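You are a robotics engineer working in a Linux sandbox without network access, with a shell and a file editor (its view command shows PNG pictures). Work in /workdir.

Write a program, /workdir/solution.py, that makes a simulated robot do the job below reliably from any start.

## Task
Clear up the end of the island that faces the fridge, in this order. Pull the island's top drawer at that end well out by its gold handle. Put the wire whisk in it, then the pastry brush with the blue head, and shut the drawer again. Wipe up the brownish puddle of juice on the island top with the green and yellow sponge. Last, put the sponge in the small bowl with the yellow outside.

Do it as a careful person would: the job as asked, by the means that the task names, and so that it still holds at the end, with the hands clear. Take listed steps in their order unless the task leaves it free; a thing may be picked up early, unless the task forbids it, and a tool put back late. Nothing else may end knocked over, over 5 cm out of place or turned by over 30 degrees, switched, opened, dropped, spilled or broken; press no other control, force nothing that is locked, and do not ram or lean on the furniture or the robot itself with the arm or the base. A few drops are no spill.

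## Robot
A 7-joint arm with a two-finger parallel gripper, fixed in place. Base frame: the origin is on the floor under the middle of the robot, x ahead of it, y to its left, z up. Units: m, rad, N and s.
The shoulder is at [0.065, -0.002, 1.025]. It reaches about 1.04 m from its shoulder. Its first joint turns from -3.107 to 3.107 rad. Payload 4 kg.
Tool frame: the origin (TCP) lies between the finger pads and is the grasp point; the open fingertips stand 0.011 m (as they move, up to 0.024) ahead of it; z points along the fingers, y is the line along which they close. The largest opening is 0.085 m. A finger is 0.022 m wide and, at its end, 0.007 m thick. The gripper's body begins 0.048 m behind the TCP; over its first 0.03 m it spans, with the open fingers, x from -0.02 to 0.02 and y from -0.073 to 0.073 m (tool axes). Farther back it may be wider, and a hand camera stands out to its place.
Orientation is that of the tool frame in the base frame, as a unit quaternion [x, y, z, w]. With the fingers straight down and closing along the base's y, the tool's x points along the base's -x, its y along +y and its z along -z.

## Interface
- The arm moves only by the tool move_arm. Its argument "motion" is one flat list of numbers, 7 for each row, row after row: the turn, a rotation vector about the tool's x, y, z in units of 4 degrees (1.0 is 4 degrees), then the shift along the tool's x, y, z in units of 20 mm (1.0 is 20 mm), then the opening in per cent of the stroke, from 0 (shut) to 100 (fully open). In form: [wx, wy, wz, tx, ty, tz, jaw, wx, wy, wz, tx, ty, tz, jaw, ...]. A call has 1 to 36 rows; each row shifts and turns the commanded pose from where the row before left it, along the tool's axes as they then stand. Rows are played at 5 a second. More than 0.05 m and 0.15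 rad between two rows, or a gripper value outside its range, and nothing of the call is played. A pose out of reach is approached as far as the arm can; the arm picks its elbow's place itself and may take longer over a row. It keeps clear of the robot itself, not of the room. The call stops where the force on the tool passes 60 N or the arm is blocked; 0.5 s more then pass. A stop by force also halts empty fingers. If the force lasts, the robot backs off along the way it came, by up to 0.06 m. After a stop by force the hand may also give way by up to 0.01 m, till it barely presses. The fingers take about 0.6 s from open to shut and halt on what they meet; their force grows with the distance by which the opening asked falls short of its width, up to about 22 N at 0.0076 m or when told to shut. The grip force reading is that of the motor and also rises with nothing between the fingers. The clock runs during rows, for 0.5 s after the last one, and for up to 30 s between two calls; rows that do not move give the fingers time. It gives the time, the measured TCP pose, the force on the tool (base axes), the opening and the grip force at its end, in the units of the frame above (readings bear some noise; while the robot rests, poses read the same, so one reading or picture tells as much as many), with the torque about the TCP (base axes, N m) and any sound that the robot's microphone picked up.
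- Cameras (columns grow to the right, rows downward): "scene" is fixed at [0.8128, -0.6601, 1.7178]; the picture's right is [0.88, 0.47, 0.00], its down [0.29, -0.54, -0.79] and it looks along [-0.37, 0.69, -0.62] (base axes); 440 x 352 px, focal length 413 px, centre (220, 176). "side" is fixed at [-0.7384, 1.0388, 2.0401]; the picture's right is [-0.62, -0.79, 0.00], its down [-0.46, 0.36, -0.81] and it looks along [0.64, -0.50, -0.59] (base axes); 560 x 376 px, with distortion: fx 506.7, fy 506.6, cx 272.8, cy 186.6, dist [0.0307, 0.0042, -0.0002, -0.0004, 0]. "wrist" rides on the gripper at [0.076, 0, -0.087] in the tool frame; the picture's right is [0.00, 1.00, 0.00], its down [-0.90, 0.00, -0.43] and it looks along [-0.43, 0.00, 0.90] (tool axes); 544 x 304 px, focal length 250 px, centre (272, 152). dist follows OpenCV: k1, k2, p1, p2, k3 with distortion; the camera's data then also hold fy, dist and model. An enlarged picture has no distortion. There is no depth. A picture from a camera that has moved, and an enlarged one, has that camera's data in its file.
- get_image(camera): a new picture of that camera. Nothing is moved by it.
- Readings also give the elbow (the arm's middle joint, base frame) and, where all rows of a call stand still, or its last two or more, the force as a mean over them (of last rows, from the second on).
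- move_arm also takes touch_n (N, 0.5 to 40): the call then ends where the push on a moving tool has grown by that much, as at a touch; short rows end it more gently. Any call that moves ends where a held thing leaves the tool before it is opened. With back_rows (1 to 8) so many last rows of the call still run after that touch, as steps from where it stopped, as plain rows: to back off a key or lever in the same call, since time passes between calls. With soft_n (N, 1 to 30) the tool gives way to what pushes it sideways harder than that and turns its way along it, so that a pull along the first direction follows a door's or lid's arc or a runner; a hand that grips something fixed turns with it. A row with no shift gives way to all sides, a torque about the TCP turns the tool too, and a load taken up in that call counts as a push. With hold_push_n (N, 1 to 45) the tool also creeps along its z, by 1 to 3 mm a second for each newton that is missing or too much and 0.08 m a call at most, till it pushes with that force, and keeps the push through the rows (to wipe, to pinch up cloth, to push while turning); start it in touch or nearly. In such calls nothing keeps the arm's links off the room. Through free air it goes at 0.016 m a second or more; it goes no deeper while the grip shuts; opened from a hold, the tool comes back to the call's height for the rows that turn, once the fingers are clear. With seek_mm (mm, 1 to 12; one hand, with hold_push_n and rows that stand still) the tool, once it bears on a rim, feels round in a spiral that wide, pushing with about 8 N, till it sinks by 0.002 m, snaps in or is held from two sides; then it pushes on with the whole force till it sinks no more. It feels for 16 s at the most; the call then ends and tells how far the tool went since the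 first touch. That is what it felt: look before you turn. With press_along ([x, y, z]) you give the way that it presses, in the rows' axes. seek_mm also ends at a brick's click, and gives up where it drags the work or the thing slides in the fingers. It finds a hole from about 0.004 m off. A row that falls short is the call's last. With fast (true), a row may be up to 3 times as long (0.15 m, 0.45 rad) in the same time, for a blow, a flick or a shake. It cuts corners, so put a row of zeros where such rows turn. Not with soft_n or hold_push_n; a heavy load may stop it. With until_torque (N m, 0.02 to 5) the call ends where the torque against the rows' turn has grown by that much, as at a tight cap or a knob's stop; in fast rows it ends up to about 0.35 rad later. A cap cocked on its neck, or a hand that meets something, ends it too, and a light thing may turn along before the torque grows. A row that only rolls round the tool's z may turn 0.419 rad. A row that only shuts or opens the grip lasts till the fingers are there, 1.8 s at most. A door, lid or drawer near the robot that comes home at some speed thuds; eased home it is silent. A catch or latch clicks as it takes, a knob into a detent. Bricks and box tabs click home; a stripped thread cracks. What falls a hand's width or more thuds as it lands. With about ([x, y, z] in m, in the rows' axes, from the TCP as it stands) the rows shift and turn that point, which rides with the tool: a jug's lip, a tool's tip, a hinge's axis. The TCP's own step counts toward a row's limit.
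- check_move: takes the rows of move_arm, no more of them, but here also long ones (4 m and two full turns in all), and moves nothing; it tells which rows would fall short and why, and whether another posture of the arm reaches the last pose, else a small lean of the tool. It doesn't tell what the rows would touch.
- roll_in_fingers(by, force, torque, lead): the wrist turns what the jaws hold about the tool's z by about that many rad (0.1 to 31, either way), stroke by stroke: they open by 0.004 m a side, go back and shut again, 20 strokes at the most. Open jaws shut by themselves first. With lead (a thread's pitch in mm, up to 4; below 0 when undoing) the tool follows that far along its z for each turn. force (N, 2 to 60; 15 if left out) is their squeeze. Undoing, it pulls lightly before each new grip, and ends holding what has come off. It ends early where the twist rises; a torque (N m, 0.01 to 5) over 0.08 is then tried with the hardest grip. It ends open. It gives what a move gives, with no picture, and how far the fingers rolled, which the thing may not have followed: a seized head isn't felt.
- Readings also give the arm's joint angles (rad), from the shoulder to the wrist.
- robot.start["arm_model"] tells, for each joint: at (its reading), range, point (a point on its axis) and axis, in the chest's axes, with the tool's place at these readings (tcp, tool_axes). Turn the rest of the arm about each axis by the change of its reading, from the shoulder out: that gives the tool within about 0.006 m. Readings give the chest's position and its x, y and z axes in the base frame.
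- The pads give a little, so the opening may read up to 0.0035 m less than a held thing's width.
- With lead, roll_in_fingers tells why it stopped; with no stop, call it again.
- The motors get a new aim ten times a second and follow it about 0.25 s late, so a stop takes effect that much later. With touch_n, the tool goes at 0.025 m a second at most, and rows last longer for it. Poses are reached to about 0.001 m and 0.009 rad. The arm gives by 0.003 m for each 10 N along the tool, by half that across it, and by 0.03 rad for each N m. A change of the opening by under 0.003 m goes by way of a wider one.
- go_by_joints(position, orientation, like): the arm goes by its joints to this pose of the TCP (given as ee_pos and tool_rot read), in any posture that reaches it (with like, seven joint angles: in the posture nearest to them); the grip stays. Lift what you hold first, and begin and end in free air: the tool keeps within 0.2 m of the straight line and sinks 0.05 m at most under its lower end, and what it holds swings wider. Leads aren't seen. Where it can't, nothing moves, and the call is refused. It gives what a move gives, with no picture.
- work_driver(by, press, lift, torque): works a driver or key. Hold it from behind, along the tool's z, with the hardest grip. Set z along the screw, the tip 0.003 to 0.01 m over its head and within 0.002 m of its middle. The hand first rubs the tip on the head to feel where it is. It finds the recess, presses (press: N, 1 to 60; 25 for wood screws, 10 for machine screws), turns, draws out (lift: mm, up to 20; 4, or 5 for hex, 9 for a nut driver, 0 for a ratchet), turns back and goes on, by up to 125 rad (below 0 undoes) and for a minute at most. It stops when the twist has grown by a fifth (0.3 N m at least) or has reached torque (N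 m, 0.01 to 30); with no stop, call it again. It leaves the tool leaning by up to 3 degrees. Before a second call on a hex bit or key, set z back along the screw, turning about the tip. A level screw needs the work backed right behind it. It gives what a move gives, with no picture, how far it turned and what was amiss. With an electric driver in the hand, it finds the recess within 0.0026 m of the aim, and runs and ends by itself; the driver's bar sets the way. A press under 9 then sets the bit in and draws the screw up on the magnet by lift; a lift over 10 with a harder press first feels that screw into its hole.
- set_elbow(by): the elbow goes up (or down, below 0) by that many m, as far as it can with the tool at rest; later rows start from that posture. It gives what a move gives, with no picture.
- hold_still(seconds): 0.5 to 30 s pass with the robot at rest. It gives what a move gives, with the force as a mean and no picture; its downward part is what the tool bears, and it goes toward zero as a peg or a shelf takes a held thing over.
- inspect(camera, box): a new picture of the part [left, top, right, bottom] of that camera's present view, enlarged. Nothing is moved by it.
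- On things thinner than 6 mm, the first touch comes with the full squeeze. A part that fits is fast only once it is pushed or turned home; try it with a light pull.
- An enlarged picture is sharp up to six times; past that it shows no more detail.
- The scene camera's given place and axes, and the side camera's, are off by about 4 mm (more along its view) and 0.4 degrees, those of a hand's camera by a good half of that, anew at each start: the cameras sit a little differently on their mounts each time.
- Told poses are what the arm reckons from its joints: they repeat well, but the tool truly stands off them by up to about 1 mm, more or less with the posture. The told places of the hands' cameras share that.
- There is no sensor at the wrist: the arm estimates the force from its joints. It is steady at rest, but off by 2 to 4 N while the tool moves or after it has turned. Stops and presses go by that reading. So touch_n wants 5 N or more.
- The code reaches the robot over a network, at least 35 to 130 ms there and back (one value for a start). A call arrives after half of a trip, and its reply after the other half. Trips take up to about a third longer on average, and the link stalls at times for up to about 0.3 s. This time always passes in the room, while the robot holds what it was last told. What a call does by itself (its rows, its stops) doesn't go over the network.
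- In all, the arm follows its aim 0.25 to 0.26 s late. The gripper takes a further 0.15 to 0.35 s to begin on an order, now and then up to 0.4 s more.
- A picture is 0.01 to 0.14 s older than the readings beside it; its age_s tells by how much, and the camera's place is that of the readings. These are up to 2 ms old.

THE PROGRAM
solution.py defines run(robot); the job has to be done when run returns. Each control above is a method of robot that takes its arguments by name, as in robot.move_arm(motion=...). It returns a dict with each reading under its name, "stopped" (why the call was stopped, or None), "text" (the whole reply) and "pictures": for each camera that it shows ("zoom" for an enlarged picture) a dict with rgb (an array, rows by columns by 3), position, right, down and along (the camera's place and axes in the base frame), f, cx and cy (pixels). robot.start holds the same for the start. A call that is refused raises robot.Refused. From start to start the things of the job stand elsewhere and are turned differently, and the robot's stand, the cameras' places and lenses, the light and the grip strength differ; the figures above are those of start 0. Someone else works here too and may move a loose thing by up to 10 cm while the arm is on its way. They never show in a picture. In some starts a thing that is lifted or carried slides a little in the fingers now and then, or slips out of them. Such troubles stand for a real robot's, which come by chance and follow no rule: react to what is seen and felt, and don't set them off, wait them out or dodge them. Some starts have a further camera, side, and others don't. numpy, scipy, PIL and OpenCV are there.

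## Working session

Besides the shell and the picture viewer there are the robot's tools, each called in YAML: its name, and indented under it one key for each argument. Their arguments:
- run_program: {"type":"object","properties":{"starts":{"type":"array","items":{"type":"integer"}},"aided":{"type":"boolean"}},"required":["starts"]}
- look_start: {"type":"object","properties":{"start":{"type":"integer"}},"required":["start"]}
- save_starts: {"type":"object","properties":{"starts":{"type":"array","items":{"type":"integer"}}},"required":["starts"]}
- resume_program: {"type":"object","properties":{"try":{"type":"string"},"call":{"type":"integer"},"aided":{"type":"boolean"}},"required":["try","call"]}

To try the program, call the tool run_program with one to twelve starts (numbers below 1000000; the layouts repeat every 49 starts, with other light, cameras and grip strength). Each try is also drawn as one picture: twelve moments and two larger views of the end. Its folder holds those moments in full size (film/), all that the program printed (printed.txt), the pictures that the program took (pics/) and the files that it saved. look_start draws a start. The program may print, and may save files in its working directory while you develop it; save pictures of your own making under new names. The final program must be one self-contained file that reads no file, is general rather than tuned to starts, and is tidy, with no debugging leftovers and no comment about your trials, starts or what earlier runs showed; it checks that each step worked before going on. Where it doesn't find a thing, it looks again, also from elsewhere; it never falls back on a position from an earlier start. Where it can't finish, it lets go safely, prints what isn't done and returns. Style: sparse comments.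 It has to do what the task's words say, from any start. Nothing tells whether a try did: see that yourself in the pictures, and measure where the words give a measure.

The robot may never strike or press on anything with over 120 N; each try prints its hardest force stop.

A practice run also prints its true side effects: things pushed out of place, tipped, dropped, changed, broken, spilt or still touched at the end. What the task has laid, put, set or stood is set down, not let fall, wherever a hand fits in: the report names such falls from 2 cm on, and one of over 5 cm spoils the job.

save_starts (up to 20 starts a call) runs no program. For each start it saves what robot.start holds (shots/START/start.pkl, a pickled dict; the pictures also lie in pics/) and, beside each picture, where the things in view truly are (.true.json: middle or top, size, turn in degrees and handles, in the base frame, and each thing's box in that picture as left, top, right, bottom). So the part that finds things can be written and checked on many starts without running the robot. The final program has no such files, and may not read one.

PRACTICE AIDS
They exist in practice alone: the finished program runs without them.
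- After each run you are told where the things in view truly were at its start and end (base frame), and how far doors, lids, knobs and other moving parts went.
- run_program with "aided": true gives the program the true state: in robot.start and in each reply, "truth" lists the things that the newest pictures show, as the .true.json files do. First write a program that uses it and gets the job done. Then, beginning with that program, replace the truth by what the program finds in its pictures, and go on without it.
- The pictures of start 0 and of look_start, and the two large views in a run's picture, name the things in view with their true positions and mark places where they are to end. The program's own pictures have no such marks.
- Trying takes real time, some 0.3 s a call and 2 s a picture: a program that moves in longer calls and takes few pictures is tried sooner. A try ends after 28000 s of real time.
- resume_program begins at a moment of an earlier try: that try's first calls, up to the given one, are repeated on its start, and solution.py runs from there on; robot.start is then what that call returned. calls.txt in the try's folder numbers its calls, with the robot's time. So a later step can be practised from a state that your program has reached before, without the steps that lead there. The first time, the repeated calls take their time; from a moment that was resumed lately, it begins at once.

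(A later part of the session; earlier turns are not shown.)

View /workdir/runs/086_start1325/film.png

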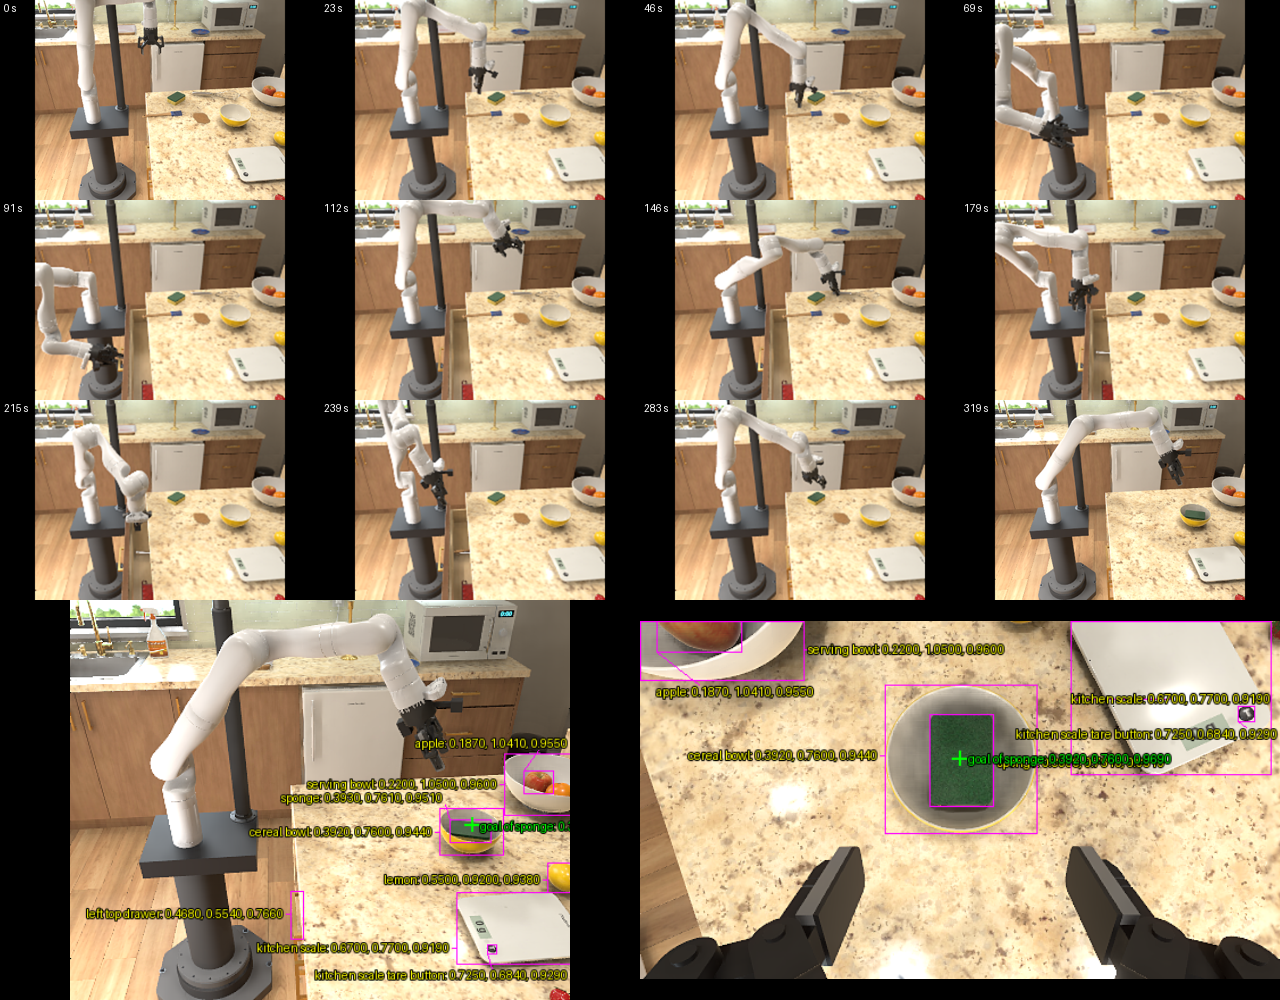

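run_program:
  starts: [1352,1353,1354,1355,1356,1357,1358,1359,1360,1361,1362,1363]

```text
start 1352: the program ran to its end; ended at 305 s after 139 calls; force stops 0; side effects: none; picture: runs/088_start1352/film.png
truly, at the start (base frame, m): left top drawer middle [0.722, 0.132, 0.766], slid to 0.0 (shut 0.0, open 0.46); whisk middle [0.551, 0.504, 0.937], turned 48.0 degrees; pastry brush middle [0.51, 0.307, 0.916], turned 53.0 degrees; sponge middle [0.626, 0.155, 0.926]; cereal bowl middle [0.765, 0.487, 0.944], turned -138.0 degrees
truly, at the end (base frame, m): left top drawer middle [0.722, 0.132, 0.766], slid to 0.0 (shut 0.0, open 0.46); whisk middle [0.542, 0.215, 0.769], turned 135.0 degrees; pastry brush middle [0.634, 0.089, 0.748], turned -45.0 degrees; sponge middle [0.767, 0.489, 0.951]; cereal bowl middle [0.765, 0.487, 0.944], turned -138.0 degrees; apple middle [0.868, 0.675, 0.955], turned -45.0 degrees; serving bowl middle [0.898, 0.658, 0.96], turned -45.0 degrees; orange middle [0.936, 0.65, 0.956], turned -6.0 degrees; water jug middle [1.075, 0.481, 1.015], turned -105.0 degrees; lemon middle [1.039, 0.333, 0.938], turned -45.0 degrees
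truly, parts that move: left top drawer slides from 0 (shut) to 460 (open) mm: 0 at the start, 0 to 197.1 on the way, 0 at the end; right pantry door turns from 0 (shut) to 105 (open) degrees: 0 at the start, 0 to 0 on the way, 0 at the end; left pantry door turns from 0 (shut) to 95 (open) degrees: 0 at the start, 0 to 0 on the way, 0 at the end; kitchen scale tare button slides from 0 (shut) to 2 (open) mm: -0 at the start, -0 to -0 on the way, -0 at the end
All done.

start 1353: the program ran to its end; ended at 331 s after 132 calls; force stops 0; side effects: none; picture: runs/088_start1353/film.png
truly, at the start (base frame, m): left top drawer middle [0.793, -0.151, 0.766], slid to 0.0 (shut 0.0, open 0.46); whisk middle [0.696, 0.209, 0.937], turned 135.0 degrees; pastry brush middle [0.486, -0.07, 0.916], turned -92.0 degrees; sponge middle [0.626, -0.155, 0.926]; cereal bowl middle [0.927, 0.086, 0.944], turned 151.0 degrees
truly, at the end (base frame, m): left top drawer middle [0.793, -0.151, 0.766], slid to 0.0 (shut 0.0, open 0.46); whisk middle [0.769, 0.038, 0.769], turned 134.0 degrees; pastry brush middle [0.653, -0.15, 0.748], turned -45.0 degrees; sponge middle [0.93, 0.089, 0.951]; cereal bowl middle [0.927, 0.086, 0.944], turned 151.0 degrees; lemon middle [1.11, 0.05, 0.938], turned -45.0 degrees; serving bowl middle [0.969, 0.375, 0.96], turned -45.0 degrees; apple middle [0.939, 0.392, 0.955], turned -45.0 degrees; orange middle [1.007, 0.367, 0.956], turned -6.0 degrees; water jug middle [1.145, 0.198, 1.015], turned -105.0 degrees; kitchen scale middle [1.089, -0.141, 0.919], turned -45.0 degrees
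truly, parts that move: left top drawer slides from 0 (shut) to 460 (open) mm: 0 at the start, 0 to 401.9 on the way, 0 at the end; left pantry door turns from 0 (shut) to 95 (open) degrees: 0 at the start, 0 to 0 on the way, 0 at the end; right pantry door turns from 0 (shut) to 105 (open) degrees: 0 at the start, 0 to 0 on the way, 0 at the end; kitchen scale tare button slides from 0 (shut) to 2 (open) mm: -0 at the start, -0 to -0 on the way, -0 at the end; dial turns from 0 (shut) to 355 (open) degrees: 0 at the start, 0 to 0 on the way, 0 at the end
All done.

start 1354: the program ran to its end; ended at 282 s after 121 calls; force stops 0; side effects: none; picture: runs/088_start1354/film.png
truly, at the start (base frame, m): left top drawer middle [0.722, -0.01, 0.766], slid to 0.0 (shut 0.0, open 0.46); whisk middle [0.549, 0.298, 0.937], turned -152.0 degrees; pastry brush middle [0.438, 0.127, 0.916], turned -45.0 degrees; sponge middle [0.415, 0.056, 0.926]; cereal bowl middle [0.795, 0.291, 0.944], turned -140.0 degrees
truly, at the end (base frame, m): left top drawer middle [0.722, -0.01, 0.766], slid to 0.0 (shut 0.0, open 0.46); whisk middle [0.626, 0.0, 0.769], turned 141.0 degrees; pastry brush middle [0.657, -0.079, 0.748], turned -45.0 degrees; sponge middle [0.799, 0.288, 0.951]; cereal bowl middle [0.796, 0.291, 0.944], turned -140.0 degrees; apple middle [0.868, 0.533, 0.955], turned -45.0 degrees; serving bowl middle [0.898, 0.516, 0.96], turned -45.0 degrees; orange middle [0.936, 0.508, 0.956], turned -6.0 degrees; lemon middle [1.039, 0.191, 0.938], turned -45.0 degrees; water jug middle [1.075, 0.339, 1.015], turned -105.0 degrees
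truly, parts that move: left top drawer slides from 0 (shut) to 460 (open) mm: 0 at the start, 0 to 197.1 on the way, 0 at the end; kitchen scale tare button slides from 0 (shut) to 2 (open) mm: -0 at the start, -0 to -0 on the way, -0 at the end; right pantry door turns from 0 (shut) to 105 (open) degrees: 0 at the start, 0 to 0 on the way, 0 at the end; left pantry door turns from 0 (shut) to 95 (open) degrees: 0 at the start, 0 to 0 on the way, 0 at the end
All done.

start 1355: the program ran to its end; ended at 196 s after 89 calls; force stops 0; side effects: none; picture: runs/088_start1355/film.png
truly, at the start (base frame, m): left top drawer middle [0.652, 0.132, 0.766], slid to 0.0 (shut 0.0, open 0.46); whisk middle [0.544, 0.525, 0.937], turned 45.0 degrees; pastry brush middle [0.393, 0.177, 0.916], turned -179.0 degrees; sponge middle [0.528, 0.368, 0.926]; cereal bowl middle [0.658, 0.46, 0.944], turned 39.0 degrees
truly, at the end (base frame, m): left top drawer middle [0.652, 0.132, 0.766], slid to -0.0 (shut 0.0, open 0.46); whisk middle [0.544, 0.525, 0.937], turned 45.0 degrees; pastry brush middle [0.393, 0.177, 0.916], turned -179.0 degrees; sponge middle [0.659, 0.459, 0.95]; cereal bowl middle [0.658, 0.46, 0.944], turned 39.0 degrees; apple middle [0.797, 0.675, 0.955], turned -45.0 degrees; serving bowl middle [0.827, 0.658, 0.96], turned -45.0 degrees; orange middle [0.866, 0.65, 0.956], turned -6.0 degrees; lemon middle [0.969, 0.332, 0.938], turned -45.0 degrees
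truly, parts that move: left top drawer slides from 0 (shut) to 460 (open) mm: 0 at the start, 0 to 97.1 on the way, -0 at the end; kitchen scale tare button slides from 0 (shut) to 2 (open) mm: -0 at the start, -0 to -0 on the way, -0 at the end; right pantry door turns from 0 (shut) to 105 (open) degrees: 0 at the start, 0 to 0 on the way, 0 at the end; left pantry door turns from 0 (shut) to 95 (open) degrees: 0 at the start, 0 to 0 on the way, 0 at the end; dial turns from 0 (shut) to 355 (open) degrees: 0 at the start, 0 to 0 on the way, 0 at the end
Not done: pulling the drawer well out and putting the whisk and the brush in (it meets the robot's pedestal after 0.10 m, too little for the hand)

start 1356: the program ran to its end; ended at 288 s after 120 calls; force stops 0; side effects: none; picture: runs/088_start1356/film.png
truly, at the start (base frame, m): left top drawer middle [0.793, 0.062, 0.766], slid to 0.0 (shut 0.0, open 0.46); whisk middle [0.7, 0.46, 0.937], turned 45.0 degrees; pastry brush middle [0.646, 0.106, 0.916], turned 159.0 degrees; sponge middle [0.45, 0.219, 0.926]; cereal bowl middle [0.869, 0.307, 0.944], turned 73.0 degrees
truly, at the end (base frame, m): left top drawer middle [0.793, 0.062, 0.766], slid to 0.0 (shut 0.0, open 0.46); whisk middle [0.67, 0.198, 0.769], turned 134.0 degrees; pastry brush middle [0.681, 0.035, 0.748], turned -45.0 degrees; sponge middle [0.872, 0.309, 0.951]; cereal bowl middle [0.869, 0.307, 0.944], turned 73.0 degrees; lemon middle [1.11, 0.262, 0.938], turned -45.0 degrees; apple middle [0.939, 0.604, 0.955], turned -45.0 degrees; serving bowl middle [0.969, 0.587, 0.96], turned -45.0 degrees; water jug middle [1.145, 0.411, 1.015], turned -105.0 degrees; orange middle [1.007, 0.579, 0.956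], turned -6.0 degrees; kitchen scale middle [1.089, 0.071, 0.919], turned -45.0 degrees
truly, parts that move: left top drawer slides from 0 (shut) to 460 (open) mm: 0 at the start, 0 to 297.1 on the way, 0 at the end; kitchen scale tare button slides from 0 (shut) to 2 (open) mm: -0 at the start, -0 to -0 on the way, -0 at the end; right pantry door turns from 0 (shut) to 105 (open) degrees: 0 at the start, 0 to 0 on the way, 0 at the end; left pantry door turns from 0 (shut) to 95 (open) degrees: 0 at the start, 0 to 0 on the way, 0 at the end
All done.

start 1357: the program ran to its end; ended at 332 s after 145 calls; force stops 0; side effects: none; picture: runs/088_start1357/film.png
truly, at the start (base frame, m): left top drawer middle [0.318, 0.604, 0.766], slid to 0.0 (shut 0.0, open 0.46); whisk middle [0.029, 0.831, 0.937], turned 0.0 degrees; pastry brush middle [0.044, 0.432, 0.916], turned 170.0 degrees; sponge middle [0.065, 0.563, 0.926]; cereal bowl middle [0.277, 0.83, 0.944], turned 166.0 degrees
truly, at the end (base frame, m): left top drawer middle [0.318, 0.604, 0.766], slid to 0.0 (shut 0.0, open 0.46); whisk middle [0.253, 0.529, 0.769], turned -3.0 degrees; pastry brush middle [0.212, 0.494, 0.748], turned 178.0 degrees; sponge middle [0.277, 0.834, 0.951]; cereal bowl middle [0.277, 0.83, 0.944], turned 166.0 degrees; lemon middle [0.4, 0.97, 0.938], turned 0.0 degrees; kitchen scale middle [0.52, 0.82, 0.919], turned 0.0 degrees; kitchen scale tare button middle [0.575, 0.734, 0.929], slid to -0.0 (shut 0.0, open 0.002); water jug middle [0.32, 1.1, 1.015], turned -60.0 degrees; serving bowl middle [0.07, 1.1, 0.96], turned 0.0 degrees
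truly, parts that move: left top drawer slides from 0 (shut) to 460 (open) mm: 0 at the start, 0 to 182.5 on the way, 0 at the end; kitchen scale tare button slides from 0 (shut) to 2 (open) mm: -0 at the start, -0 to -0 on the way, -0 at the end; right pantry door turns from 0 (shut) to 105 (open) degrees: 0 at the start, 0 to 0 on the way, 0 at the end; left pantry door turns from 0 (shut) to 95 (open) degrees: 0 at the start, 0 to 0 on the way, 0 at the end; dial turns from 0 (shut) to 355 (open) degrees: 0 at the start, 0 to 0 on the way, 0 at the end
All done.

start 1358: the program ran to its end; ended at 304 s after 131 calls; force stops 0; side effects: none; picture: runs/088_start1358/film.png
truly, at the start (base frame, m): left top drawer middle [0.652, 0.274, 0.766], slid to 0.0 (shut 0.0, open 0.46); whisk middle [0.558, 0.672, 0.937], turned 45.0 degrees; pastry brush middle [0.474, 0.3, 0.916], turned -46.0 degrees; sponge middle [0.346, 0.443, 0.926]; cereal bowl middle [0.669, 0.57, 0.944], turned 84.0 degrees
truly, at the end (base frame, m): left top drawer middle [0.652, 0.274, 0.766], slid to -0.0 (shut 0.0, open 0.46); whisk middle [0.548, 0.284, 0.769], turned 140.0 degrees; pastry brush middle [0.583, 0.2, 0.748], turned -45.0 degrees; sponge middle [0.67, 0.573, 0.951]; cereal bowl middle [0.669, 0.57, 0.944], turned 84.0 degrees; apple middle [0.797, 0.816, 0.955], turned -45.0 degrees; serving bowl middle [0.827, 0.799, 0.96], turned -45.0 degrees; lemon middle [0.969, 0.474, 0.938], turned -45.0 degrees; orange middle [0.865, 0.791, 0.956], turned -6.0 degrees
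truly, parts that move: left top drawer slides from 0 (shut) to 460 (open) mm: 0 at the start, 0 to 181.7 on the way, -0 at the end; kitchen scale tare button slides from 0 (shut) to 2 (open) mm: -0 at the start, -0 to -0 on the way, -0 at the end; right pantry door turns from 0 (shut) to 105 (open) degrees: 0 at the start, 0 to 0 on the way, 0 at the end; left pantry door turns from 0 (shut) to 95 (open) degrees: 0 at the start, 0 to 0 on the way, 0 at the end
All done.

start 1359: the program ran to its end; ended at 279 s after 121 calls; force stops 0; side effects: none; picture: runs/088_start1359/film.png
truly, at the start (base frame, m): left top drawer middle [0.722, 0.061, 0.766], slid to 0.0 (shut 0.0, open 0.46); whisk middle [0.629, 0.46, 0.937], turned 45.0 degrees; pastry brush middle [0.39, 0.189, 0.916], turned 160.0 degrees; sponge middle [0.68, 0.347, 0.926]; cereal bowl middle [0.849, 0.238, 0.944], turned -142.0 degrees
truly, at the end (base frame, m): left top drawer middle [0.722, 0.061, 0.766], slid to 0.0 (shut 0.0, open 0.46); whisk middle [0.565, 0.122, 0.769], turned 134.0 degrees; pastry brush middle [0.662, -0.006, 0.748], turned -45.0 degrees; sponge middle [0.85, 0.238, 0.95]; cereal bowl middle [0.849, 0.238, 0.944], turned -142.0 degrees; lemon middle [1.039, 0.262, 0.938], turned -45.0 degrees; kitchen scale middle [1.018, 0.071, 0.919], turned -45.0 degrees; kitchen scale tare button middle [0.996, -0.029, 0.929], slid to -0.0 (shut 0.0, open 0.002); water jug middle [1.075, 0.41, 1.015], turned -105.0 degrees; serving bowl middle [0.898, 0.587, 0.96], turned -45.0 degrees
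truly, parts that move: left top drawer slides from 0 (shut) to 460 (open) mm: 0 at the start, 0 to 197.1 on the way, 0 at the end; kitchen scale tare button slides from 0 (shut) to 2 (open) mm: -0 at the start, -0 to -0 on the way, -0 at the end; right pantry door turns from 0 (shut) to 105 (open) degrees: 0 at the start, 0 to 0 on the way, 0 at the end; left pantry door turns from 0 (shut) to 95 (open) degrees: 0 at the start, 0 to 0 on the way, 0 at the end; dial turns from 0 (shut) to 355 (open) degrees: 0 at the start, 0 to 0 on the way, 0 at the end
All done.

start 1360: the program ran to its end; ended at 185 s after 84 calls; force stops 0; side effects: none; picture: runs/088_start1360/film.png
truly, at the start (base frame, m): left top drawer middle [0.652, 0.132, 0.766], slid to 0.0 (shut 0.0, open 0.46); whisk middle [0.558, 0.531, 0.937], turned 45.0 degrees; pastry brush middle [0.452, 0.164, 0.916], turned 38.0 degrees; sponge middle [0.397, 0.349, 0.926]; cereal bowl middle [0.644, 0.434, 0.944], turned 43.0 degrees
truly, at the end (base frame, m): left top drawer middle [0.652, 0.132, 0.766], slid to 0.0 (shut 0.0, open 0.46); whisk middle [0.558, 0.531, 0.937], turned 45.0 degrees; pastry brush middle [0.452, 0.164, 0.916], turned 38.0 degrees; sponge middle [0.644, 0.434, 0.95]; cereal bowl middle [0.644, 0.434, 0.944], turned 43.0 degrees; apple middle [0.797, 0.675, 0.955], turned -45.0 degrees; serving bowl middle [0.827, 0.658, 0.96], turned -45.0 degrees; orange middle [0.865, 0.65, 0.956], turned -6.0 degrees; lemon middle [0.969, 0.333, 0.938], turned -45.0 degrees; water jug middle [1.004, 0.481, 1.015], turned -105.0 degrees
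truly, parts that move: left top drawer slides from 0 (shut) to 460 (open) mm: 0 at the start, 0 to 96.9 on the way, 0 at the end; kitchen scale tare button slides from 0 (shut) to 2 (open) mm: -0 at the start, -0 to -0 on the way, -0 at the end; right pantry door turns from 0 (shut) to 105 (open) degrees: 0 at the start, 0 to 0 on the way, 0 at the end; left pantry door turns from 0 (shut) to 95 (open) degrees: 0 at the start, 0 to 0 on the way, 0 at the end
Not done: pulling the drawer well out and putting the whisk and the brush in (it meets the robot's pedestal after 0.10 m, too little for the hand)

start 1361: the program ran to its end; ended at 285 s after 126 calls; force stops 0; side effects: none; picture: runs/088_start1361/film.png
truly, at the start (base frame, m): left top drawer middle [0.793, 0.062, 0.766], slid to 0.0 (shut 0.0, open 0.46); whisk middle [0.7, 0.46, 0.937], turned 45.0 degrees; pastry brush middle [0.435, 0.26, 0.916], turned 42.0 degrees; sponge middle [0.495, 0.146, 0.926]; cereal bowl middle [0.866, 0.297, 0.944], turned 30.0 degrees
truly, at the end (base frame, m): left top drawer middle [0.793, 0.062, 0.766], slid to 0.0 (shut 0.0, open 0.46); whisk middle [0.668, 0.199, 0.769], turned 134.0 degrees; pastry brush middle [0.679, 0.03, 0.748], turned -43.0 degrees; sponge middle [0.868, 0.297, 0.95]; cereal bowl middle [0.866, 0.297, 0.944], turned 30.0 degrees; lemon middle [1.11, 0.262, 0.938], turned -45.0 degrees; apple middle [0.939, 0.604, 0.955], turned -45.0 degrees; serving bowl middle [0.969, 0.587, 0.96], turned -45.0 degrees; water jug middle [1.145, 0.411, 1.015], turned -105.0 degrees; kitchen scale middle [1.089, 0.071, 0.919], turned -45.0 degrees; orange middle [1.007, 0.579, 0.956], turned -6.0 degrees
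truly, parts that move: left top drawer slides from 0 (shut) to 460 (open) mm: 0 at the start, 0 to 297 on the way, 0 at the end; kitchen scale tare button slides from 0 (shut) to 2 (open) mm: -0 at the start, -0 to -0 on the way, -0 at the end; left pantry door turns from 0 (shut) to 95 (open) degrees: 0 at the start, 0 to 0 on the way, 0 at the end; right pantry door turns from 0 (shut) to 105 (open) degrees: 0 at the start, 0 to 0 on the way, 0 at the end
Trying again: the brush slipped out.
The brush already lies in the drawer.
All done.

start 1362: the program ran to its end; ended at 195 s after 91 calls; force stops 0; side effects: none; picture: runs/088_start1362/film.png
truly, at the start (base frame, m): left top drawer middle [0.418, 0.504, 0.766], slid to 0.0 (shut 0.0, open 0.46); whisk middle [0.07, 0.72, 0.937], turned 90.0 degrees; pastry brush middle [0.18, 0.361, 0.916], turned 20.0 degrees; sponge middle [0.077, 0.505, 0.926]; cereal bowl middle [0.319, 0.735, 0.944], turned 58.0 degrees
truly, at the end (base frame, m): left top drawer middle [0.418, 0.504, 0.766], slid to 0.0 (shut 0.0, open 0.46); whisk middle [0.07, 0.72, 0.937], turned 90.0 degrees; pastry brush middle [0.18, 0.361, 0.916], turned 20.0 degrees; sponge middle [0.319, 0.736, 0.95]; cereal bowl middle [0.319, 0.735, 0.944], turned 58.0 degrees; lemon middle [0.5, 0.87, 0.938], turned 0.0 degrees; kitchen scale middle [0.62, 0.72, 0.919], turned 0.0 degrees; water jug middle [0.42, 1.0, 1.015], turned -60.0 degrees; serving bowl middle [0.17, 1.0, 0.96], turned 0.0 degrees; apple middle [0.137, 0.991, 0.955], turned 0.0 degrees; orange middle [0.203, 1.021, 0.956], turned 39.0 degrees; kitchen scale tare button middle [0.675, 0.634, 0.929], slid to -0.0 (shut 0.0, open 0.002)
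truly, parts that move: left top drawer slides from 0 (shut) to 460 (open) mm: 0 at the start, 0 to 82.5 on the way, 0 at the end; kitchen scale tare button slides from 0 (shut) to 2 (open) mm: -0 at the start, -0 to -0 on the way, -0 at the end; right pantry door turns from 0 (shut) to 105 (open) degrees: 0 at the start, 0 to 0 on the way, 0 at the end; left pantry door turns from 0 (shut) to 95 (open) degrees: 0 at the start, 0 to 0 on the way, 0 at the end; dial turns from 0 (shut) to 355 (open) degrees: 0 at the start, 0 to 0 on the way, 0 at the end
Not done: pulling the drawer well out and putting the whisk and the brush in (it meets the robot's pedestal after 0.08 m, too little for the hand)

start 1363: the program ran to its end; ended at 332 s after 145 calls; force stops 0; side effects: none; picture: runs/088_start1363/film.png
truly, at the start (base frame, m): left top drawer middle [0.652, 0.274, 0.766], slid to 0.0 (shut 0.0, open 0.46); whisk middle [0.53, 0.639, 0.937], turned 49.0 degrees; pastry brush middle [0.445, 0.302, 0.916], turned -142.0 degrees; sponge middle [0.347, 0.446, 0.926]; cereal bowl middle [0.707, 0.594, 0.944], turned -45.0 degrees
truly, at the end (base frame, m): left top drawer middle [0.652, 0.274, 0.766], slid to 0.0 (shut 0.0, open 0.46); whisk middle [0.549, 0.279, 0.769], turned 139.0 degrees; pastry brush middle [0.587, 0.198, 0.753], turned -46.0 degrees; sponge middle [0.709, 0.598, 0.951]; cereal bowl middle [0.707, 0.594, 0.944], turned -45.0 degrees; apple middle [0.797, 0.816, 0.955], turned -45.0 degrees; serving bowl middle [0.827, 0.799, 0.96], turned -45.0 degrees; lemon middle [0.969, 0.474, 0.938], turned -45.0 degrees; orange middle [0.865, 0.791, 0.956], turned -6.0 degrees; water jug middle [1.004, 0.623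, 1.015], turned -105.0 degrees
truly, parts that move: left top drawer slides from 0 (shut) to 460 (open) mm: 0 at the start, 0 to 181.6 on the way, 0 at the end; kitchen scale tare button slides from 0 (shut) to 2 (open) mm: -0 at the start, -0 to -0 on the way, -0 at the end; right pantry door turns from 0 (shut) to 105 (open) degrees: 0 at the start, 0 to 0 on the way, 0 at the end; left pantry door turns from 0 (shut) to 95 (open) degrees: 0 at the start, 0 to 0 on the way, 0 at the end; dial turns from 0 (shut) to 355 (open) degrees: 0 at the start, 0 to 0 on the way, 0 at the end
All done.
```

run_program:
  starts: [1364,1365,1366,1367,1368,1369,1370,1371,1372,1373,1374,1375]

```text
start 1364: the program ran to its end; ended at 328 s after 138 calls; force stops 0; side effects: none; picture: runs/089_start1364/film.png
truly, at the start (base frame, m): left top drawer middle [0.654, -0.268, 0.766], slid to 0.0 (shut 0.0, open 0.46); whisk middle [0.87, 0.08, 0.937], turned 0.0 degrees; pastry brush middle [0.523, 0.058, 0.916], turned -56.0 degrees; sponge middle [0.804, -0.017, 0.926]; cereal bowl middle [0.874, -0.224, 0.944], turned 112.0 degrees
truly, at the end (base frame, m): left top drawer middle [0.654, -0.268, 0.766], slid to 0.0 (shut 0.0, open 0.46); whisk middle [0.654, -0.117, 0.769], turned 90.0 degrees; pastry brush middle [0.557, -0.235, 0.748], turned 90.0 degrees; sponge middle [0.875, -0.226, 0.95]; cereal bowl middle [0.874, -0.224, 0.944], turned 112.0 degrees; lemon middle [1.02, -0.35, 0.938], turned -90.0 degrees; kitchen scale middle [0.87, -0.47, 0.919], turned -90.0 degrees; kitchen scale tare button middle [0.784, -0.525, 0.929], slid to -0.0 (shut 0.0, open 0.002); water jug middle [1.15, -0.27, 1.015], turned -150.0 degrees
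truly, parts that move: left top drawer slides from 0 (shut) to 460 (open) mm: 0 at the start, 0 to 285.5 on the way, 0 at the end; kitchen scale tare button slides from 0 (shut) to 2 (open) mm: -0 at the start, -0 to -0 on the way, -0 at the end; right pantry door turns from 0 (shut) to 105 (open) degrees: 0 at the start, 0 to 0 on the way, 0 at the end; left pantry door turns from 0 (shut) to 95 (open) degrees: 0 at the start, 0 to 0 on the way, 0 at the end; dial turns from 0 (shut) to 355 (open) degrees: 0 at the start, 0 to 0 on the way, 0 at the end
All done.

start 1365: the program ran to its end; ended at 408 s after 204 calls; force stops 0; side effects: none; picture: runs/089_start1365/film.png
truly, at the start (base frame, m): left top drawer middle [0.718, 0.554, 0.766], slid to 0.0 (shut 0.0, open 0.46); whisk middle [0.37, 0.77, 0.937], turned 90.0 degrees; pastry brush middle [0.66, 0.436, 0.916], turned 31.0 degrees; sponge middle [0.376, 0.551, 0.926]; cereal bowl middle [0.623, 0.793, 0.944], turned 81.0 degrees
truly, at the end (base frame, m): left top drawer middle [0.718, 0.554, 0.766], slid to 0.0 (shut 0.0, open 0.46); whisk middle [0.584, 0.664, 0.769], turned 0.0 degrees; pastry brush middle [0.514, 0.456, 0.748], turned 0.0 degrees; sponge middle [0.631, 0.801, 0.953]; cereal bowl middle [0.624, 0.793, 0.944], turned 78.0 degrees; lemon middle [0.8, 0.92, 0.938], turned 0.0 degrees; apple middle [0.437, 1.041, 0.955], turned 0.0 degrees; serving bowl middle [0.47, 1.05, 0.96], turned 0.0 degrees; orange middle [0.503, 1.071, 0.956], turned 39.0 degrees; water jug middle [0.72, 1.05, 1.015], turned -60.0 degrees; kitchen scale middle [0.92, 0.77, 0.919], turned 0.0 degrees
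truly, parts that move: left top drawer slides from 0 (shut) to 460 (open) mm: 0 at the start, 0 to 398 on the way, 0 at the end; left pantry door turns from 0 (shut) to 95 (open) degrees: 0 at the start, 0 to 0 on the way, 0 at the end; right pantry door turns from 0 (shut) to 105 (open) degrees: 0 at the start, 0 to 0 on the way, 0 at the end; dial turns from 0 (shut) to 355 (open) degrees: 0 at the start, 0 to 0 on the way, 0 at the end
Trying again: the arm finds no way there.
Trying again: the brush slipped out.
Trying again: the brush slipped out.
Trying again: the brush slipped out.
All done.

start 1366: the program ran to its end; ended at 333 s after 173 calls; force stops 0; side effects: none; picture: runs/089_start1366/film.png
truly, at the start (base frame, m): left top drawer middle [0.518, 0.604, 0.766], slid to 0.0 (shut 0.0, open 0.46); whisk middle [0.17, 0.82, 0.937], turned 90.0 degrees; pastry brush middle [0.342, 0.49, 0.916], turned -67.0 degrees; sponge middle [0.161, 0.593, 0.926]; cereal bowl middle [0.425, 0.885, 0.944], turned -5.0 degrees
truly, at the end (base frame, m): left top drawer middle [0.518, 0.604, 0.766], slid to 0.0 (shut 0.0, open 0.46); whisk middle [0.367, 0.528, 0.769], turned -180.0 degrees; pastry brush middle [0.523, 0.504, 0.748], turned -1.0 degrees; sponge middle [0.429, 0.895, 0.953]; cereal bowl middle [0.425, 0.885, 0.944], turned -4.0 degrees; lemon middle [0.6, 0.97, 0.938], turned 0.0 degrees; serving bowl middle [0.27, 1.1, 0.96], turned 0.0 degrees; apple middle [0.237, 1.091, 0.955], turned 0.0 degrees; water jug middle [0.52, 1.1, 1.015], turned -60.0 degrees; kitchen scale middle [0.72, 0.82, 0.919], turned 0.0 degrees; orange middle [0.303, 1.121, 0.956], turned 39.0 degrees
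truly, parts that move: left top drawer slides from 0 (shut) to 460 (open) mm: 0 at the start, 0 to 182.5 on the way, 0 at the end; kitchen scale tare button slides from 0 (shut) to 2 (open) mm: -0 at the start, -0 to -0 on the way, -0 at the end; left pantry door turns from 0 (shut) to 95 (open) degrees: 0 at the start, 0 to 0 on the way, 0 at the end; right pantry door turns from 0 (shut) to 105 (open) degrees: 0 at the start, 0 to 0 on the way, 0 at the end; dial turns from 0 (shut) to 355 (open) degrees: 0 at the start, 0 to 0 on the way, 0 at the end
Trying again: the brush slipped out.
Trying again: the brush slipped out.
All done.

start 1367: the program ran to its end; ended at 314 s after 138 calls; force stops 0; side effects: none; picture: runs/089_start1367/film.png
truly, at the start (base frame, m): left top drawer middle [0.468, 0.654, 0.766], slid to 0.0 (shut 0.0, open 0.46); whisk middle [0.12, 0.87, 0.937], turned 90.0 degrees; pastry brush middle [0.319, 0.506, 0.916], turned -105.0 degrees; sponge middle [0.083, 0.657, 0.926]; cereal bowl middle [0.25, 0.924, 0.944], turned -3.0 degrees
truly, at the end (base frame, m): left top drawer middle [0.468, 0.654, 0.766], slid to 0.0 (shut 0.0, open 0.46); whisk middle [0.314, 0.603, 0.769], turned -180.0 degrees; pastry brush middle [0.434, 0.58, 0.748], turned 1.0 degrees; sponge middle [0.25, 0.931, 0.952]; cereal bowl middle [0.25, 0.924, 0.944], turned -3.0 degrees; apple middle [0.187, 1.141, 0.955], turned 0.0 degrees; serving bowl middle [0.22, 1.15, 0.96], turned 0.0 degrees; orange middle [0.253, 1.171, 0.956], turned 39.0 degrees; lemon middle [0.55, 1.02, 0.938], turned 0.0 degrees
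truly, parts that move: left top drawer slides from 0 (shut) to 460 (open) mm: 0 at the start, 0 to 232.5 on the way, 0 at the end; kitchen scale tare button slides from 0 (shut) to 2 (open) mm: -0 at the start, -0 to -0 on the way, -0 at the end; left pantry door turns from 0 (shut) to 95 (open) degrees: 0 at the start, 0 to 0 on the way, 0 at the end; right pantry door turns from 0 (shut) to 105 (open) degrees: 0 at the start, 0 to 0 on the way, 0 at the end
All done.

start 1368: the program ran to its end; ended at 205 s after 101 calls; force stops 0; side effects: none; picture: runs/089_start1368/film.png
truly, at the start (base frame, m): left top drawer middle [0.318, 0.504, 0.766], slid to 0.0 (shut 0.0, open 0.46); whisk middle [-0.009, 0.655, 0.937], turned -179.0 degrees; pastry brush middle [0.176, 0.345, 0.916], turned -3.0 degrees; sponge middle [0.257, 0.451, 0.926]; cereal bowl middle [0.281, 0.729, 0.944], turned -93.0 degrees
truly, at the end (base frame, m): left top drawer middle [0.318, 0.504, 0.766], slid to 0.0 (shut 0.0, open 0.46); whisk middle [-0.009, 0.655, 0.937], turned -179.0 degrees; pastry brush middle [0.176, 0.345, 0.916], turned -3.0 degrees; sponge middle [0.28, 0.729, 0.95]; cereal bowl middle [0.281, 0.729, 0.944], turned -93.0 degrees; lemon middle [0.4, 0.87, 0.938], turned 0.0 degrees; kitchen scale middle [0.52, 0.72, 0.919], turned 0.0 degrees; kitchen scale tare button middle [0.575, 0.634, 0.929], slid to -0.0 (shut 0.0, open 0.002); water jug middle [0.32, 1.0, 1.015], turned -60.0 degrees; serving bowl middle [0.07, 1.0, 0.96], turned 0.0 degrees
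truly, parts that move: left top drawer slides from 0 (shut) to 460 (open) mm: 0 at the start, 0 to 82.5 on the way, 0 at the end; kitchen scale tare button slides from 0 (shut) to 2 (open) mm: -0 at the start, -0 to -0 on the way, -0 at the end; right pantry door turns from 0 (shut) to 105 (open) degrees: 0 at the start, 0 to 0 on the way, 0 at the end; left pantry door turns from 0 (shut) to 95 (open) degrees: 0 at the start, 0 to 0 on the way, 0 at the end; dial turns from 0 (shut) to 355 (open) degrees: 0 at the start, 0 to 0 on the way, 0 at the end; blender speed dial turns from 0 (shut) to 120 (open) degrees: 0 at the start, 0 to 0 on the way, 0 at the end
Not done: pulling the drawer well out and putting the whisk and the brush in (it meets the robot's pedestal after 0.08 m, too little for the hand)

start 1369: the program ran to its end; ended at 318 s after 140 calls; force stops 0; side effects: none; picture: runs/089_start1369/film.png
truly, at the start (base frame, m): left top drawer middle [0.368, 0.654, 0.766], slid to 0.0 (shut 0.0, open 0.46); whisk middle [0.02, 0.87, 0.937], turned 90.0 degrees; pastry brush middle [0.066, 0.506, 0.916], turned -133.0 degrees; sponge middle [0.055, 0.675, 0.926]; cereal bowl middle [0.276, 0.879, 0.944], turned 49.0 degrees
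truly, at the end (base frame, m): left top drawer middle [0.368, 0.654, 0.766], slid to 0.0 (shut 0.0, open 0.46); whisk middle [0.18, 0.605, 0.769], turned -180.0 degrees; pastry brush middle [0.339, 0.581, 0.748], turned 0.0 degrees; sponge middle [0.277, 0.878, 0.95]; cereal bowl middle [0.276, 0.879, 0.944], turned 49.0 degrees; lemon middle [0.45, 1.02, 0.938], turned 0.0 degrees; kitchen scale middle [0.57, 0.87, 0.919], turned 0.0 degrees; kitchen scale tare button middle [0.625, 0.784, 0.929], slid to -0.0 (shut 0.0, open 0.002)
truly, parts that move: left top drawer slides from 0 (shut) to 460 (open) mm: 0 at the start, 0 to 232.5 on the way, 0 at the end; kitchen scale tare button slides from 0 (shut) to 2 (open) mm: -0 at the start, -0 to -0 on the way, -0 at the end; right pantry door turns from 0 (shut) to 105 (open) degrees: 0 at the start, 0 to 0 on the way, 0 at the end; left pantry door turns from 0 (shut) to 95 (open) degrees: 0 at the start, 0 to 0 on the way, 0 at the end; dial turns from 0 (shut) to 355 (open) degrees: 0 at the start, 0 to 0 on the way, 0 at the end
All done.

start 1370: the program ran to its end; ended at 322 s after 144 calls; force stops 0; side effects: none; picture: runs/089_start1370/film.png
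truly, at the start (base frame, m): left top drawer middle [0.722, 0.132, 0.766], slid to 0.0 (shut 0.0, open 0.46); whisk middle [0.629, 0.53, 0.937], turned 45.0 degrees; pastry brush middle [0.493, 0.217, 0.916], turned 150.0 degrees; sponge middle [0.463, 0.388, 0.926]; cereal bowl middle [0.785, 0.414, 0.944], turned 111.0 degrees
truly, at the end (base frame, m): left top drawer middle [0.722, 0.132, 0.766], slid to 0.0 (shut 0.0, open 0.46); whisk middle [0.598, 0.17, 0.769], turned 138.0 degrees; pastry brush middle [0.661, 0.063, 0.748], turned -45.0 degrees; sponge middle [0.787, 0.417, 0.951]; cereal bowl middle [0.785, 0.414, 0.944], turned 111.0 degrees; apple middle [0.868, 0.675, 0.955], turned -45.0 degrees; serving bowl middle [0.898, 0.658, 0.96], turned -45.0 degrees; lemon middle [1.039, 0.332, 0.938], turned -45.0 degrees; orange middle [0.936, 0.65, 0.956], turned -6.0 degrees; water jug middle [1.075, 0.481, 1.015], turned -105.0 degrees
truly, parts that move: left top drawer slides from 0 (shut) to 460 (open) mm: 0 at the start, 0 to 197.1 on the way, 0 at the end; kitchen scale tare button slides from 0 (shut) to 2 (open) mm: -0 at the start, -0 to -0 on the way, -0 at the end; left pantry door turns from 0 (shut) to 95 (open) degrees: 0 at the start, 0 to 0 on the way, 0 at the end; right pantry door turns from 0 (shut) to 105 (open) degrees: 0 at the start, 0 to 0 on the way, 0 at the end
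All done.

start 1371: the program ran to its end; ended at 350 s after 151 calls; force stops 0; side effects: none; picture: runs/089_start1371/film.png
truly, at the start (base frame, m): left top drawer middle [0.568, 0.554, 0.766], slid to 0.0 (shut 0.0, open 0.46); whisk middle [0.185, 0.751, 0.937], turned -77.0 degrees; pastry brush middle [0.355, 0.413, 0.916], turned 88.0 degrees; sponge middle [0.194, 0.4, 0.926]; cereal bowl middle [0.478, 0.775, 0.944], turned 82.0 degrees
truly, at the end (base frame, m): left top drawer middle [0.568, 0.554, 0.766], slid to 0.0 (shut 0.0, open 0.46); whisk middle [0.397, 0.669, 0.769], turned -1.0 degrees; pastry brush middle [0.465, 0.456, 0.748], turned 0.0 degrees; sponge middle [0.48, 0.779, 0.951]; cereal bowl middle [0.478, 0.775, 0.944], turned 82.0 degrees; lemon middle [0.65, 0.92, 0.938], turned 0.0 degrees; kitchen scale middle [0.77, 0.77, 0.919], turned 0.0 degrees; apple middle [0.287, 1.041, 0.955], turned 0.0 degrees; serving bowl middle [0.32, 1.05, 0.96], turned 0.0 degrees
truly, parts that move: left top drawer slides from 0 (shut) to 460 (open) mm: 0 at the start, 0 to 399.4 on the way, 0 at the end; kitchen scale tare button slides from 0 (shut) to 2 (open) mm: -0 at the start, -0 to -0 on the way, -0 at the end; right pantry door turns from 0 (shut) to 105 (open) degrees: 0 at the start, 0 to 0 on the way, 0 at the end; left pantry door turns from 0 (shut) to 95 (open) degrees: 0 at the start, 0 to 0 on the way, 0 at the end; dial turns from 0 (shut) to 355 (open) degrees: 0 at the start, 0 to 0 on the way, 0 at the end
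All done.

start 1372: the program ran to its end; ended at 188 s after 90 calls; force stops 0; side effects: none; picture: runs/089_start1372/film.png
truly, at the start (base frame, m): left top drawer middle [0.581, 0.132, 0.766], slid to 0.0 (shut 0.0, open 0.46); whisk middle [0.462, 0.533, 0.937], turned -112.0 degrees; pastry brush middle [0.235, 0.259, 0.916], turned -33.0 degrees; sponge middle [0.342, 0.342, 0.926]; cereal bowl middle [0.697, 0.376, 0.944], turned 57.0 degrees
truly, at the end (base frame, m): left top drawer middle [0.581, 0.132, 0.766], slid to 0.0 (shut 0.0, open 0.46); whisk middle [0.462, 0.533, 0.937], turned -112.0 degrees; pastry brush middle [0.235, 0.259, 0.916], turned -33.0 degrees; sponge middle [0.698, 0.377, 0.95]; cereal bowl middle [0.697, 0.376, 0.944], turned 57.0 degrees; lemon middle [0.898, 0.333, 0.938], turned -45.0 degrees; water jug middle [0.933, 0.481, 1.015], turned -105.0 degrees; kitchen scale middle [0.877, 0.142, 0.919], turned -45.0 degrees; serving bowl middle [0.756, 0.658, 0.96], turned -45.0 degrees; apple middle [0.726, 0.675, 0.955], turned -45.0 degrees; orange middle [0.795, 0.65, 0.956], turned -6.0 degrees
truly, parts that move: left top drawer slides from 0 (shut) to 460 (open) mm: 0 at the start, 0 to 31.7 on the way, 0 at the end; kitchen scale tare button slides from 0 (shut) to 2 (open) mm: -0 at the start, -0 to -0 on the way, -0 at the end; right pantry door turns from 0 (shut) to 105 (open) degrees: 0 at the start, 0 to 0 on the way, 0 at the end; left pantry door turns from 0 (shut) to 95 (open) degrees: 0 at the start, 0 to 0 on the way, 0 at the end; dial turns from 0 (shut) to 355 (open) degrees: 0 at the start, 0 to 0 on the way, 0 at the end
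Not done: pulling the drawer well out and putting the whisk and the brush in (it meets the robot's pedestal after 0.03 m, too little for the hand)

start 1373: the program ran to its end; ended at 197 s after 93 calls; force stops 0; side effects: none; picture: runs/089_start1373/film.png
truly, at the start (base frame, m): left top drawer middle [0.418, 0.504, 0.766], slid to 0.0 (shut 0.0, open 0.46); whisk middle [0.082, 0.695, 0.937], turned -55.0 degrees; pastry brush middle [0.257, 0.393, 0.916], turned 114.0 degrees; sponge middle [0.057, 0.497, 0.926]; cereal bowl middle [0.304, 0.761, 0.944], turned -31.0 degrees
truly, at the end (base frame, m): left top drawer middle [0.418, 0.504, 0.766], slid to 0.0002 (shut 0.0, open 0.46); whisk middle [0.082, 0.695, 0.937], turned -55.0 degrees; pastry brush middle [0.257, 0.393, 0.916], turned 114.0 degrees; sponge middle [0.305, 0.762, 0.95]; cereal bowl middle [0.304, 0.761, 0.944], turned -31.0 degrees; lemon middle [0.5, 0.87, 0.938], turned 0.0 degrees; water jug middle [0.42, 1.0, 1.015], turned -60.0 degrees; serving bowl middle [0.17, 1.0, 0.96], turned 0.0 degrees; apple middle [0.137, 0.991, 0.955], turned 0.0 degrees; orange middle [0.203, 1.021, 0.956], turned 39.0 degrees; kitchen scale middle [0.62, 0.72, 0.919], turned 0.0 degrees
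truly, parts that move: left top drawer slides from 0 (shut) to 460 (open) mm: 0 at the start, 0 to 82.5 on the way, 0.2 at the end; kitchen scale tare button slides from 0 (shut) to 2 (open) mm: -0 at the start, -0 to -0 on the way, -0 at the end; right pantry door turns from 0 (shut) to 105 (open) degrees: 0 at the start, 0 to 0 on the way, 0 at the end; left pantry door turns from 0 (shut) to 95 (open) degrees: 0 at the start, 0 to 0 on the way, 0 at the end; dial turns from 0 (shut) to 355 (open) degrees: 0 at the start, 0 to 0 on the way, 0 at the end
Not done: pulling the drawer well out and putting the whisk and the brush in (it meets the robot's pedestal after 0.08 m, too little for the hand)

start 1374: the program ran to its end; ended at 326 s after 136 calls; force stops 0; side effects: none; picture: runs/089_start1374/film.png
truly, at the start (base frame, m): left top drawer middle [0.468, 0.554, 0.766], slid to 0.0 (shut 0.0, open 0.46); whisk middle [0.136, 0.741, 0.937], turned 71.0 degrees; pastry brush middle [0.291, 0.414, 0.916], turned 92.0 degrees; sponge middle [0.154, 0.508, 0.926]; cereal bowl middle [0.392, 0.76, 0.944], turned -173.0 degrees
truly, at the end (base frame, m): left top drawer middle [0.468, 0.554, 0.766], slid to 0.0 (shut 0.0, open 0.46); whisk middle [0.506, 0.531, 0.767], turned 74.0 degrees; pastry brush middle [0.346, 0.487, 0.748], turned 101.0 degrees; sponge middle [0.393, 0.763, 0.951]; cereal bowl middle [0.392, 0.76, 0.944], turned -173.0 degrees; lemon middle [0.55, 0.92, 0.938], turned 0.0 degrees; kitchen scale middle [0.67, 0.77, 0.919], turned 0.0 degrees; water jug middle [0.47, 1.05, 1.015], turned -60.0 degrees; kitchen scale tare button middle [0.725, 0.684, 0.929], slid to -0.0 (shut 0.0, open 0.002);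 serving bowl middle [0.22, 1.05, 0.96], turned 0.0 degrees; apple middle [0.187, 1.041, 0.955], turned 0.0 degrees
truly, parts that move: left top drawer slides from 0 (shut) to 460 (open) mm: 0 at the start, 0 to 132.5 on the way, 0 at the end; kitchen scale tare button slides from 0 (shut) to 2 (open) mm: -0 at the start, -0 to -0 on the way, -0 at the end; left pantry door turns from 0 (shut) to 95 (open) degrees: 0 at the start, 0 to 0 on the way, 0 at the end; right pantry door turns from 0 (shut) to 105 (open) degrees: 0 at the start, 0 to 0 on the way, 0 at the end; dial turns from 0 (shut) to 355 (open) degrees: 0 at the start, 0 to 0 on the way, 0 at the end
All done.

start 1375: the program ran to its end; ended at 181 s after 87 calls; force stops 0; side effects: none; picture: runs/089_start1375/film.png
truly, at the start (base frame, m): left top drawer middle [0.581, 0.132, 0.766], slid to 0.0 (shut 0.0, open 0.46); whisk middle [0.477, 0.52, 0.937], turned -120.0 degrees; pastry brush middle [0.254, 0.248, 0.916], turned -69.0 degrees; sponge middle [0.357, 0.326, 0.926]; cereal bowl middle [0.641, 0.422, 0.944], turned -16.0 degrees
truly, at the end (base frame, m): left top drawer middle [0.581, 0.132, 0.766], slid to 0.0 (shut 0.0, open 0.46); whisk middle [0.477, 0.52, 0.937], turned -120.0 degrees; pastry brush middle [0.254, 0.248, 0.916], turned -69.0 degrees; sponge middle [0.643, 0.422, 0.95]; cereal bowl middle [0.641, 0.422, 0.944], turned -16.0 degrees; serving bowl middle [0.757, 0.658, 0.96], turned -45.0 degrees; apple middle [0.727, 0.675, 0.955], turned -45.0 degrees; lemon middle [0.898, 0.332, 0.938], turned -45.0 degrees; orange middle [0.795, 0.65, 0.956], turned -6.0 degrees; water jug middle [0.933, 0.481, 1.015], turned -105.0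 degrees; kitchen scale middle [0.877, 0.141, 0.919], turned -45.0 degrees
truly, parts that move: left top drawer slides from 0 (shut) to 460 (open) mm: 0 at the start, 0 to 31.7 on the way, 0 at the end; kitchen scale tare button slides from 0 (shut) to 2 (open) mm: -0 at the start, -0 to -0 on the way, -0 at the end; right pantry door turns from 0 (shut) to 105 (open) degrees: 0 at the start, 0 to 0 on the way, 0 at the end; left pantry door turns from 0 (shut) to 95 (open) degrees: 0 at the start, 0 to 0 on the way, 0 at the end; dial turns from 0 (shut) to 355 (open) degrees: 0 at the start, 0 to 0 on the way, 0 at the end
Not done: pulling the drawer well out and putting the whisk and the brush in (it meets the robot's pedestal after 0.03 m, too little for the hand)
```

```bash
cd /workdir; cat runs/088_start1361/calls.txt | cut -c1-170 | sed -n 55,100p; ls runs/088_start1361/pics | head -80
```

```text
55 138.0 s move_arm
56 145.7 s move_arm
57 148.3 s move_arm
58 149.7 s move_arm
59 152.6 s move_arm
60 156.4 s move_arm
61 158.2 s go_by_joints
62 158.3 s get_image
63 162.2 s move_arm
64 163.6 s go_by_joints
65 165.8 s move_arm
66 167.7 s go_by_joints
67 167.7 s get_image
68 173.2 s move_arm
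69 174.3 s go_by_joints
70 174.4 s get_image
71 175.4 s move_arm
72 177.6 s move_arm
73 177.7 s get_image
74 179.3 s move_arm
75 180.5 s move_arm
76 185.2 s move_arm
77 187.5 s move_arm
78 188.4 s move_arm
79 189.4 s move_arm
80 193.4 s move_arm
81 193.4 s get_image
82 195.9 s move_arm
83 197.2 s go_by_joints
84 199.3 s move_arm
85 200.5 s go_by_joints
86 201.6 s move_arm
87 203.9 s move_arm
88 205.3 s move_arm
89 213.1 s move_arm
90 217.8 s move_arm
91 221.4 s move_arm
92 223.2 s move_arm
93 224.2 s move_arm
94 228.1 s move_arm
95 229.2 s go_by_joints
96 232.1 s move_arm
97 234.4 s move_arm
98 234.5 s get_image
99 237.0 s move_arm
100 238.1 s go_by_joints
000_scene.json
000_scene.png
000_side.json
000_side.png
000_wrist.json
000_wrist.png
006_wrist.json
006_wrist.png
010_wrist.json
010_wrist.png
013_wrist.json
013_wrist.png
021_wrist.json
021_wrist.png
029_wrist.json
029_wrist.png
035_wrist.json
035_wrist.png
038_wrist.json
038_wrist.png
055_wrist.json
055_wrist.png
060_wrist.json
060_wrist.png
063_wrist.json
063_wrist.png
066_wrist.json
066_wrist.png
079_wrist.json
079_wrist.png
085_wrist.json
085_wrist.png
088_wrist.json
088_wrist.png
092_wrist.json
092_wrist.png
101_wrist.json
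101_wrist.png
121_wrist.json
121_wrist.png
124_wrist.json
124_wrist.png
128_wrist.json
128_wrist.png
131_wrist.json
131_wrist.png
138_wrist.json
138_wrist.png
140_wrist.json
140_wrist.png
142_wrist.json
142_wrist.png
146_wrist.json
146_wrist.png
152_wrist.json
152_wrist.png
```

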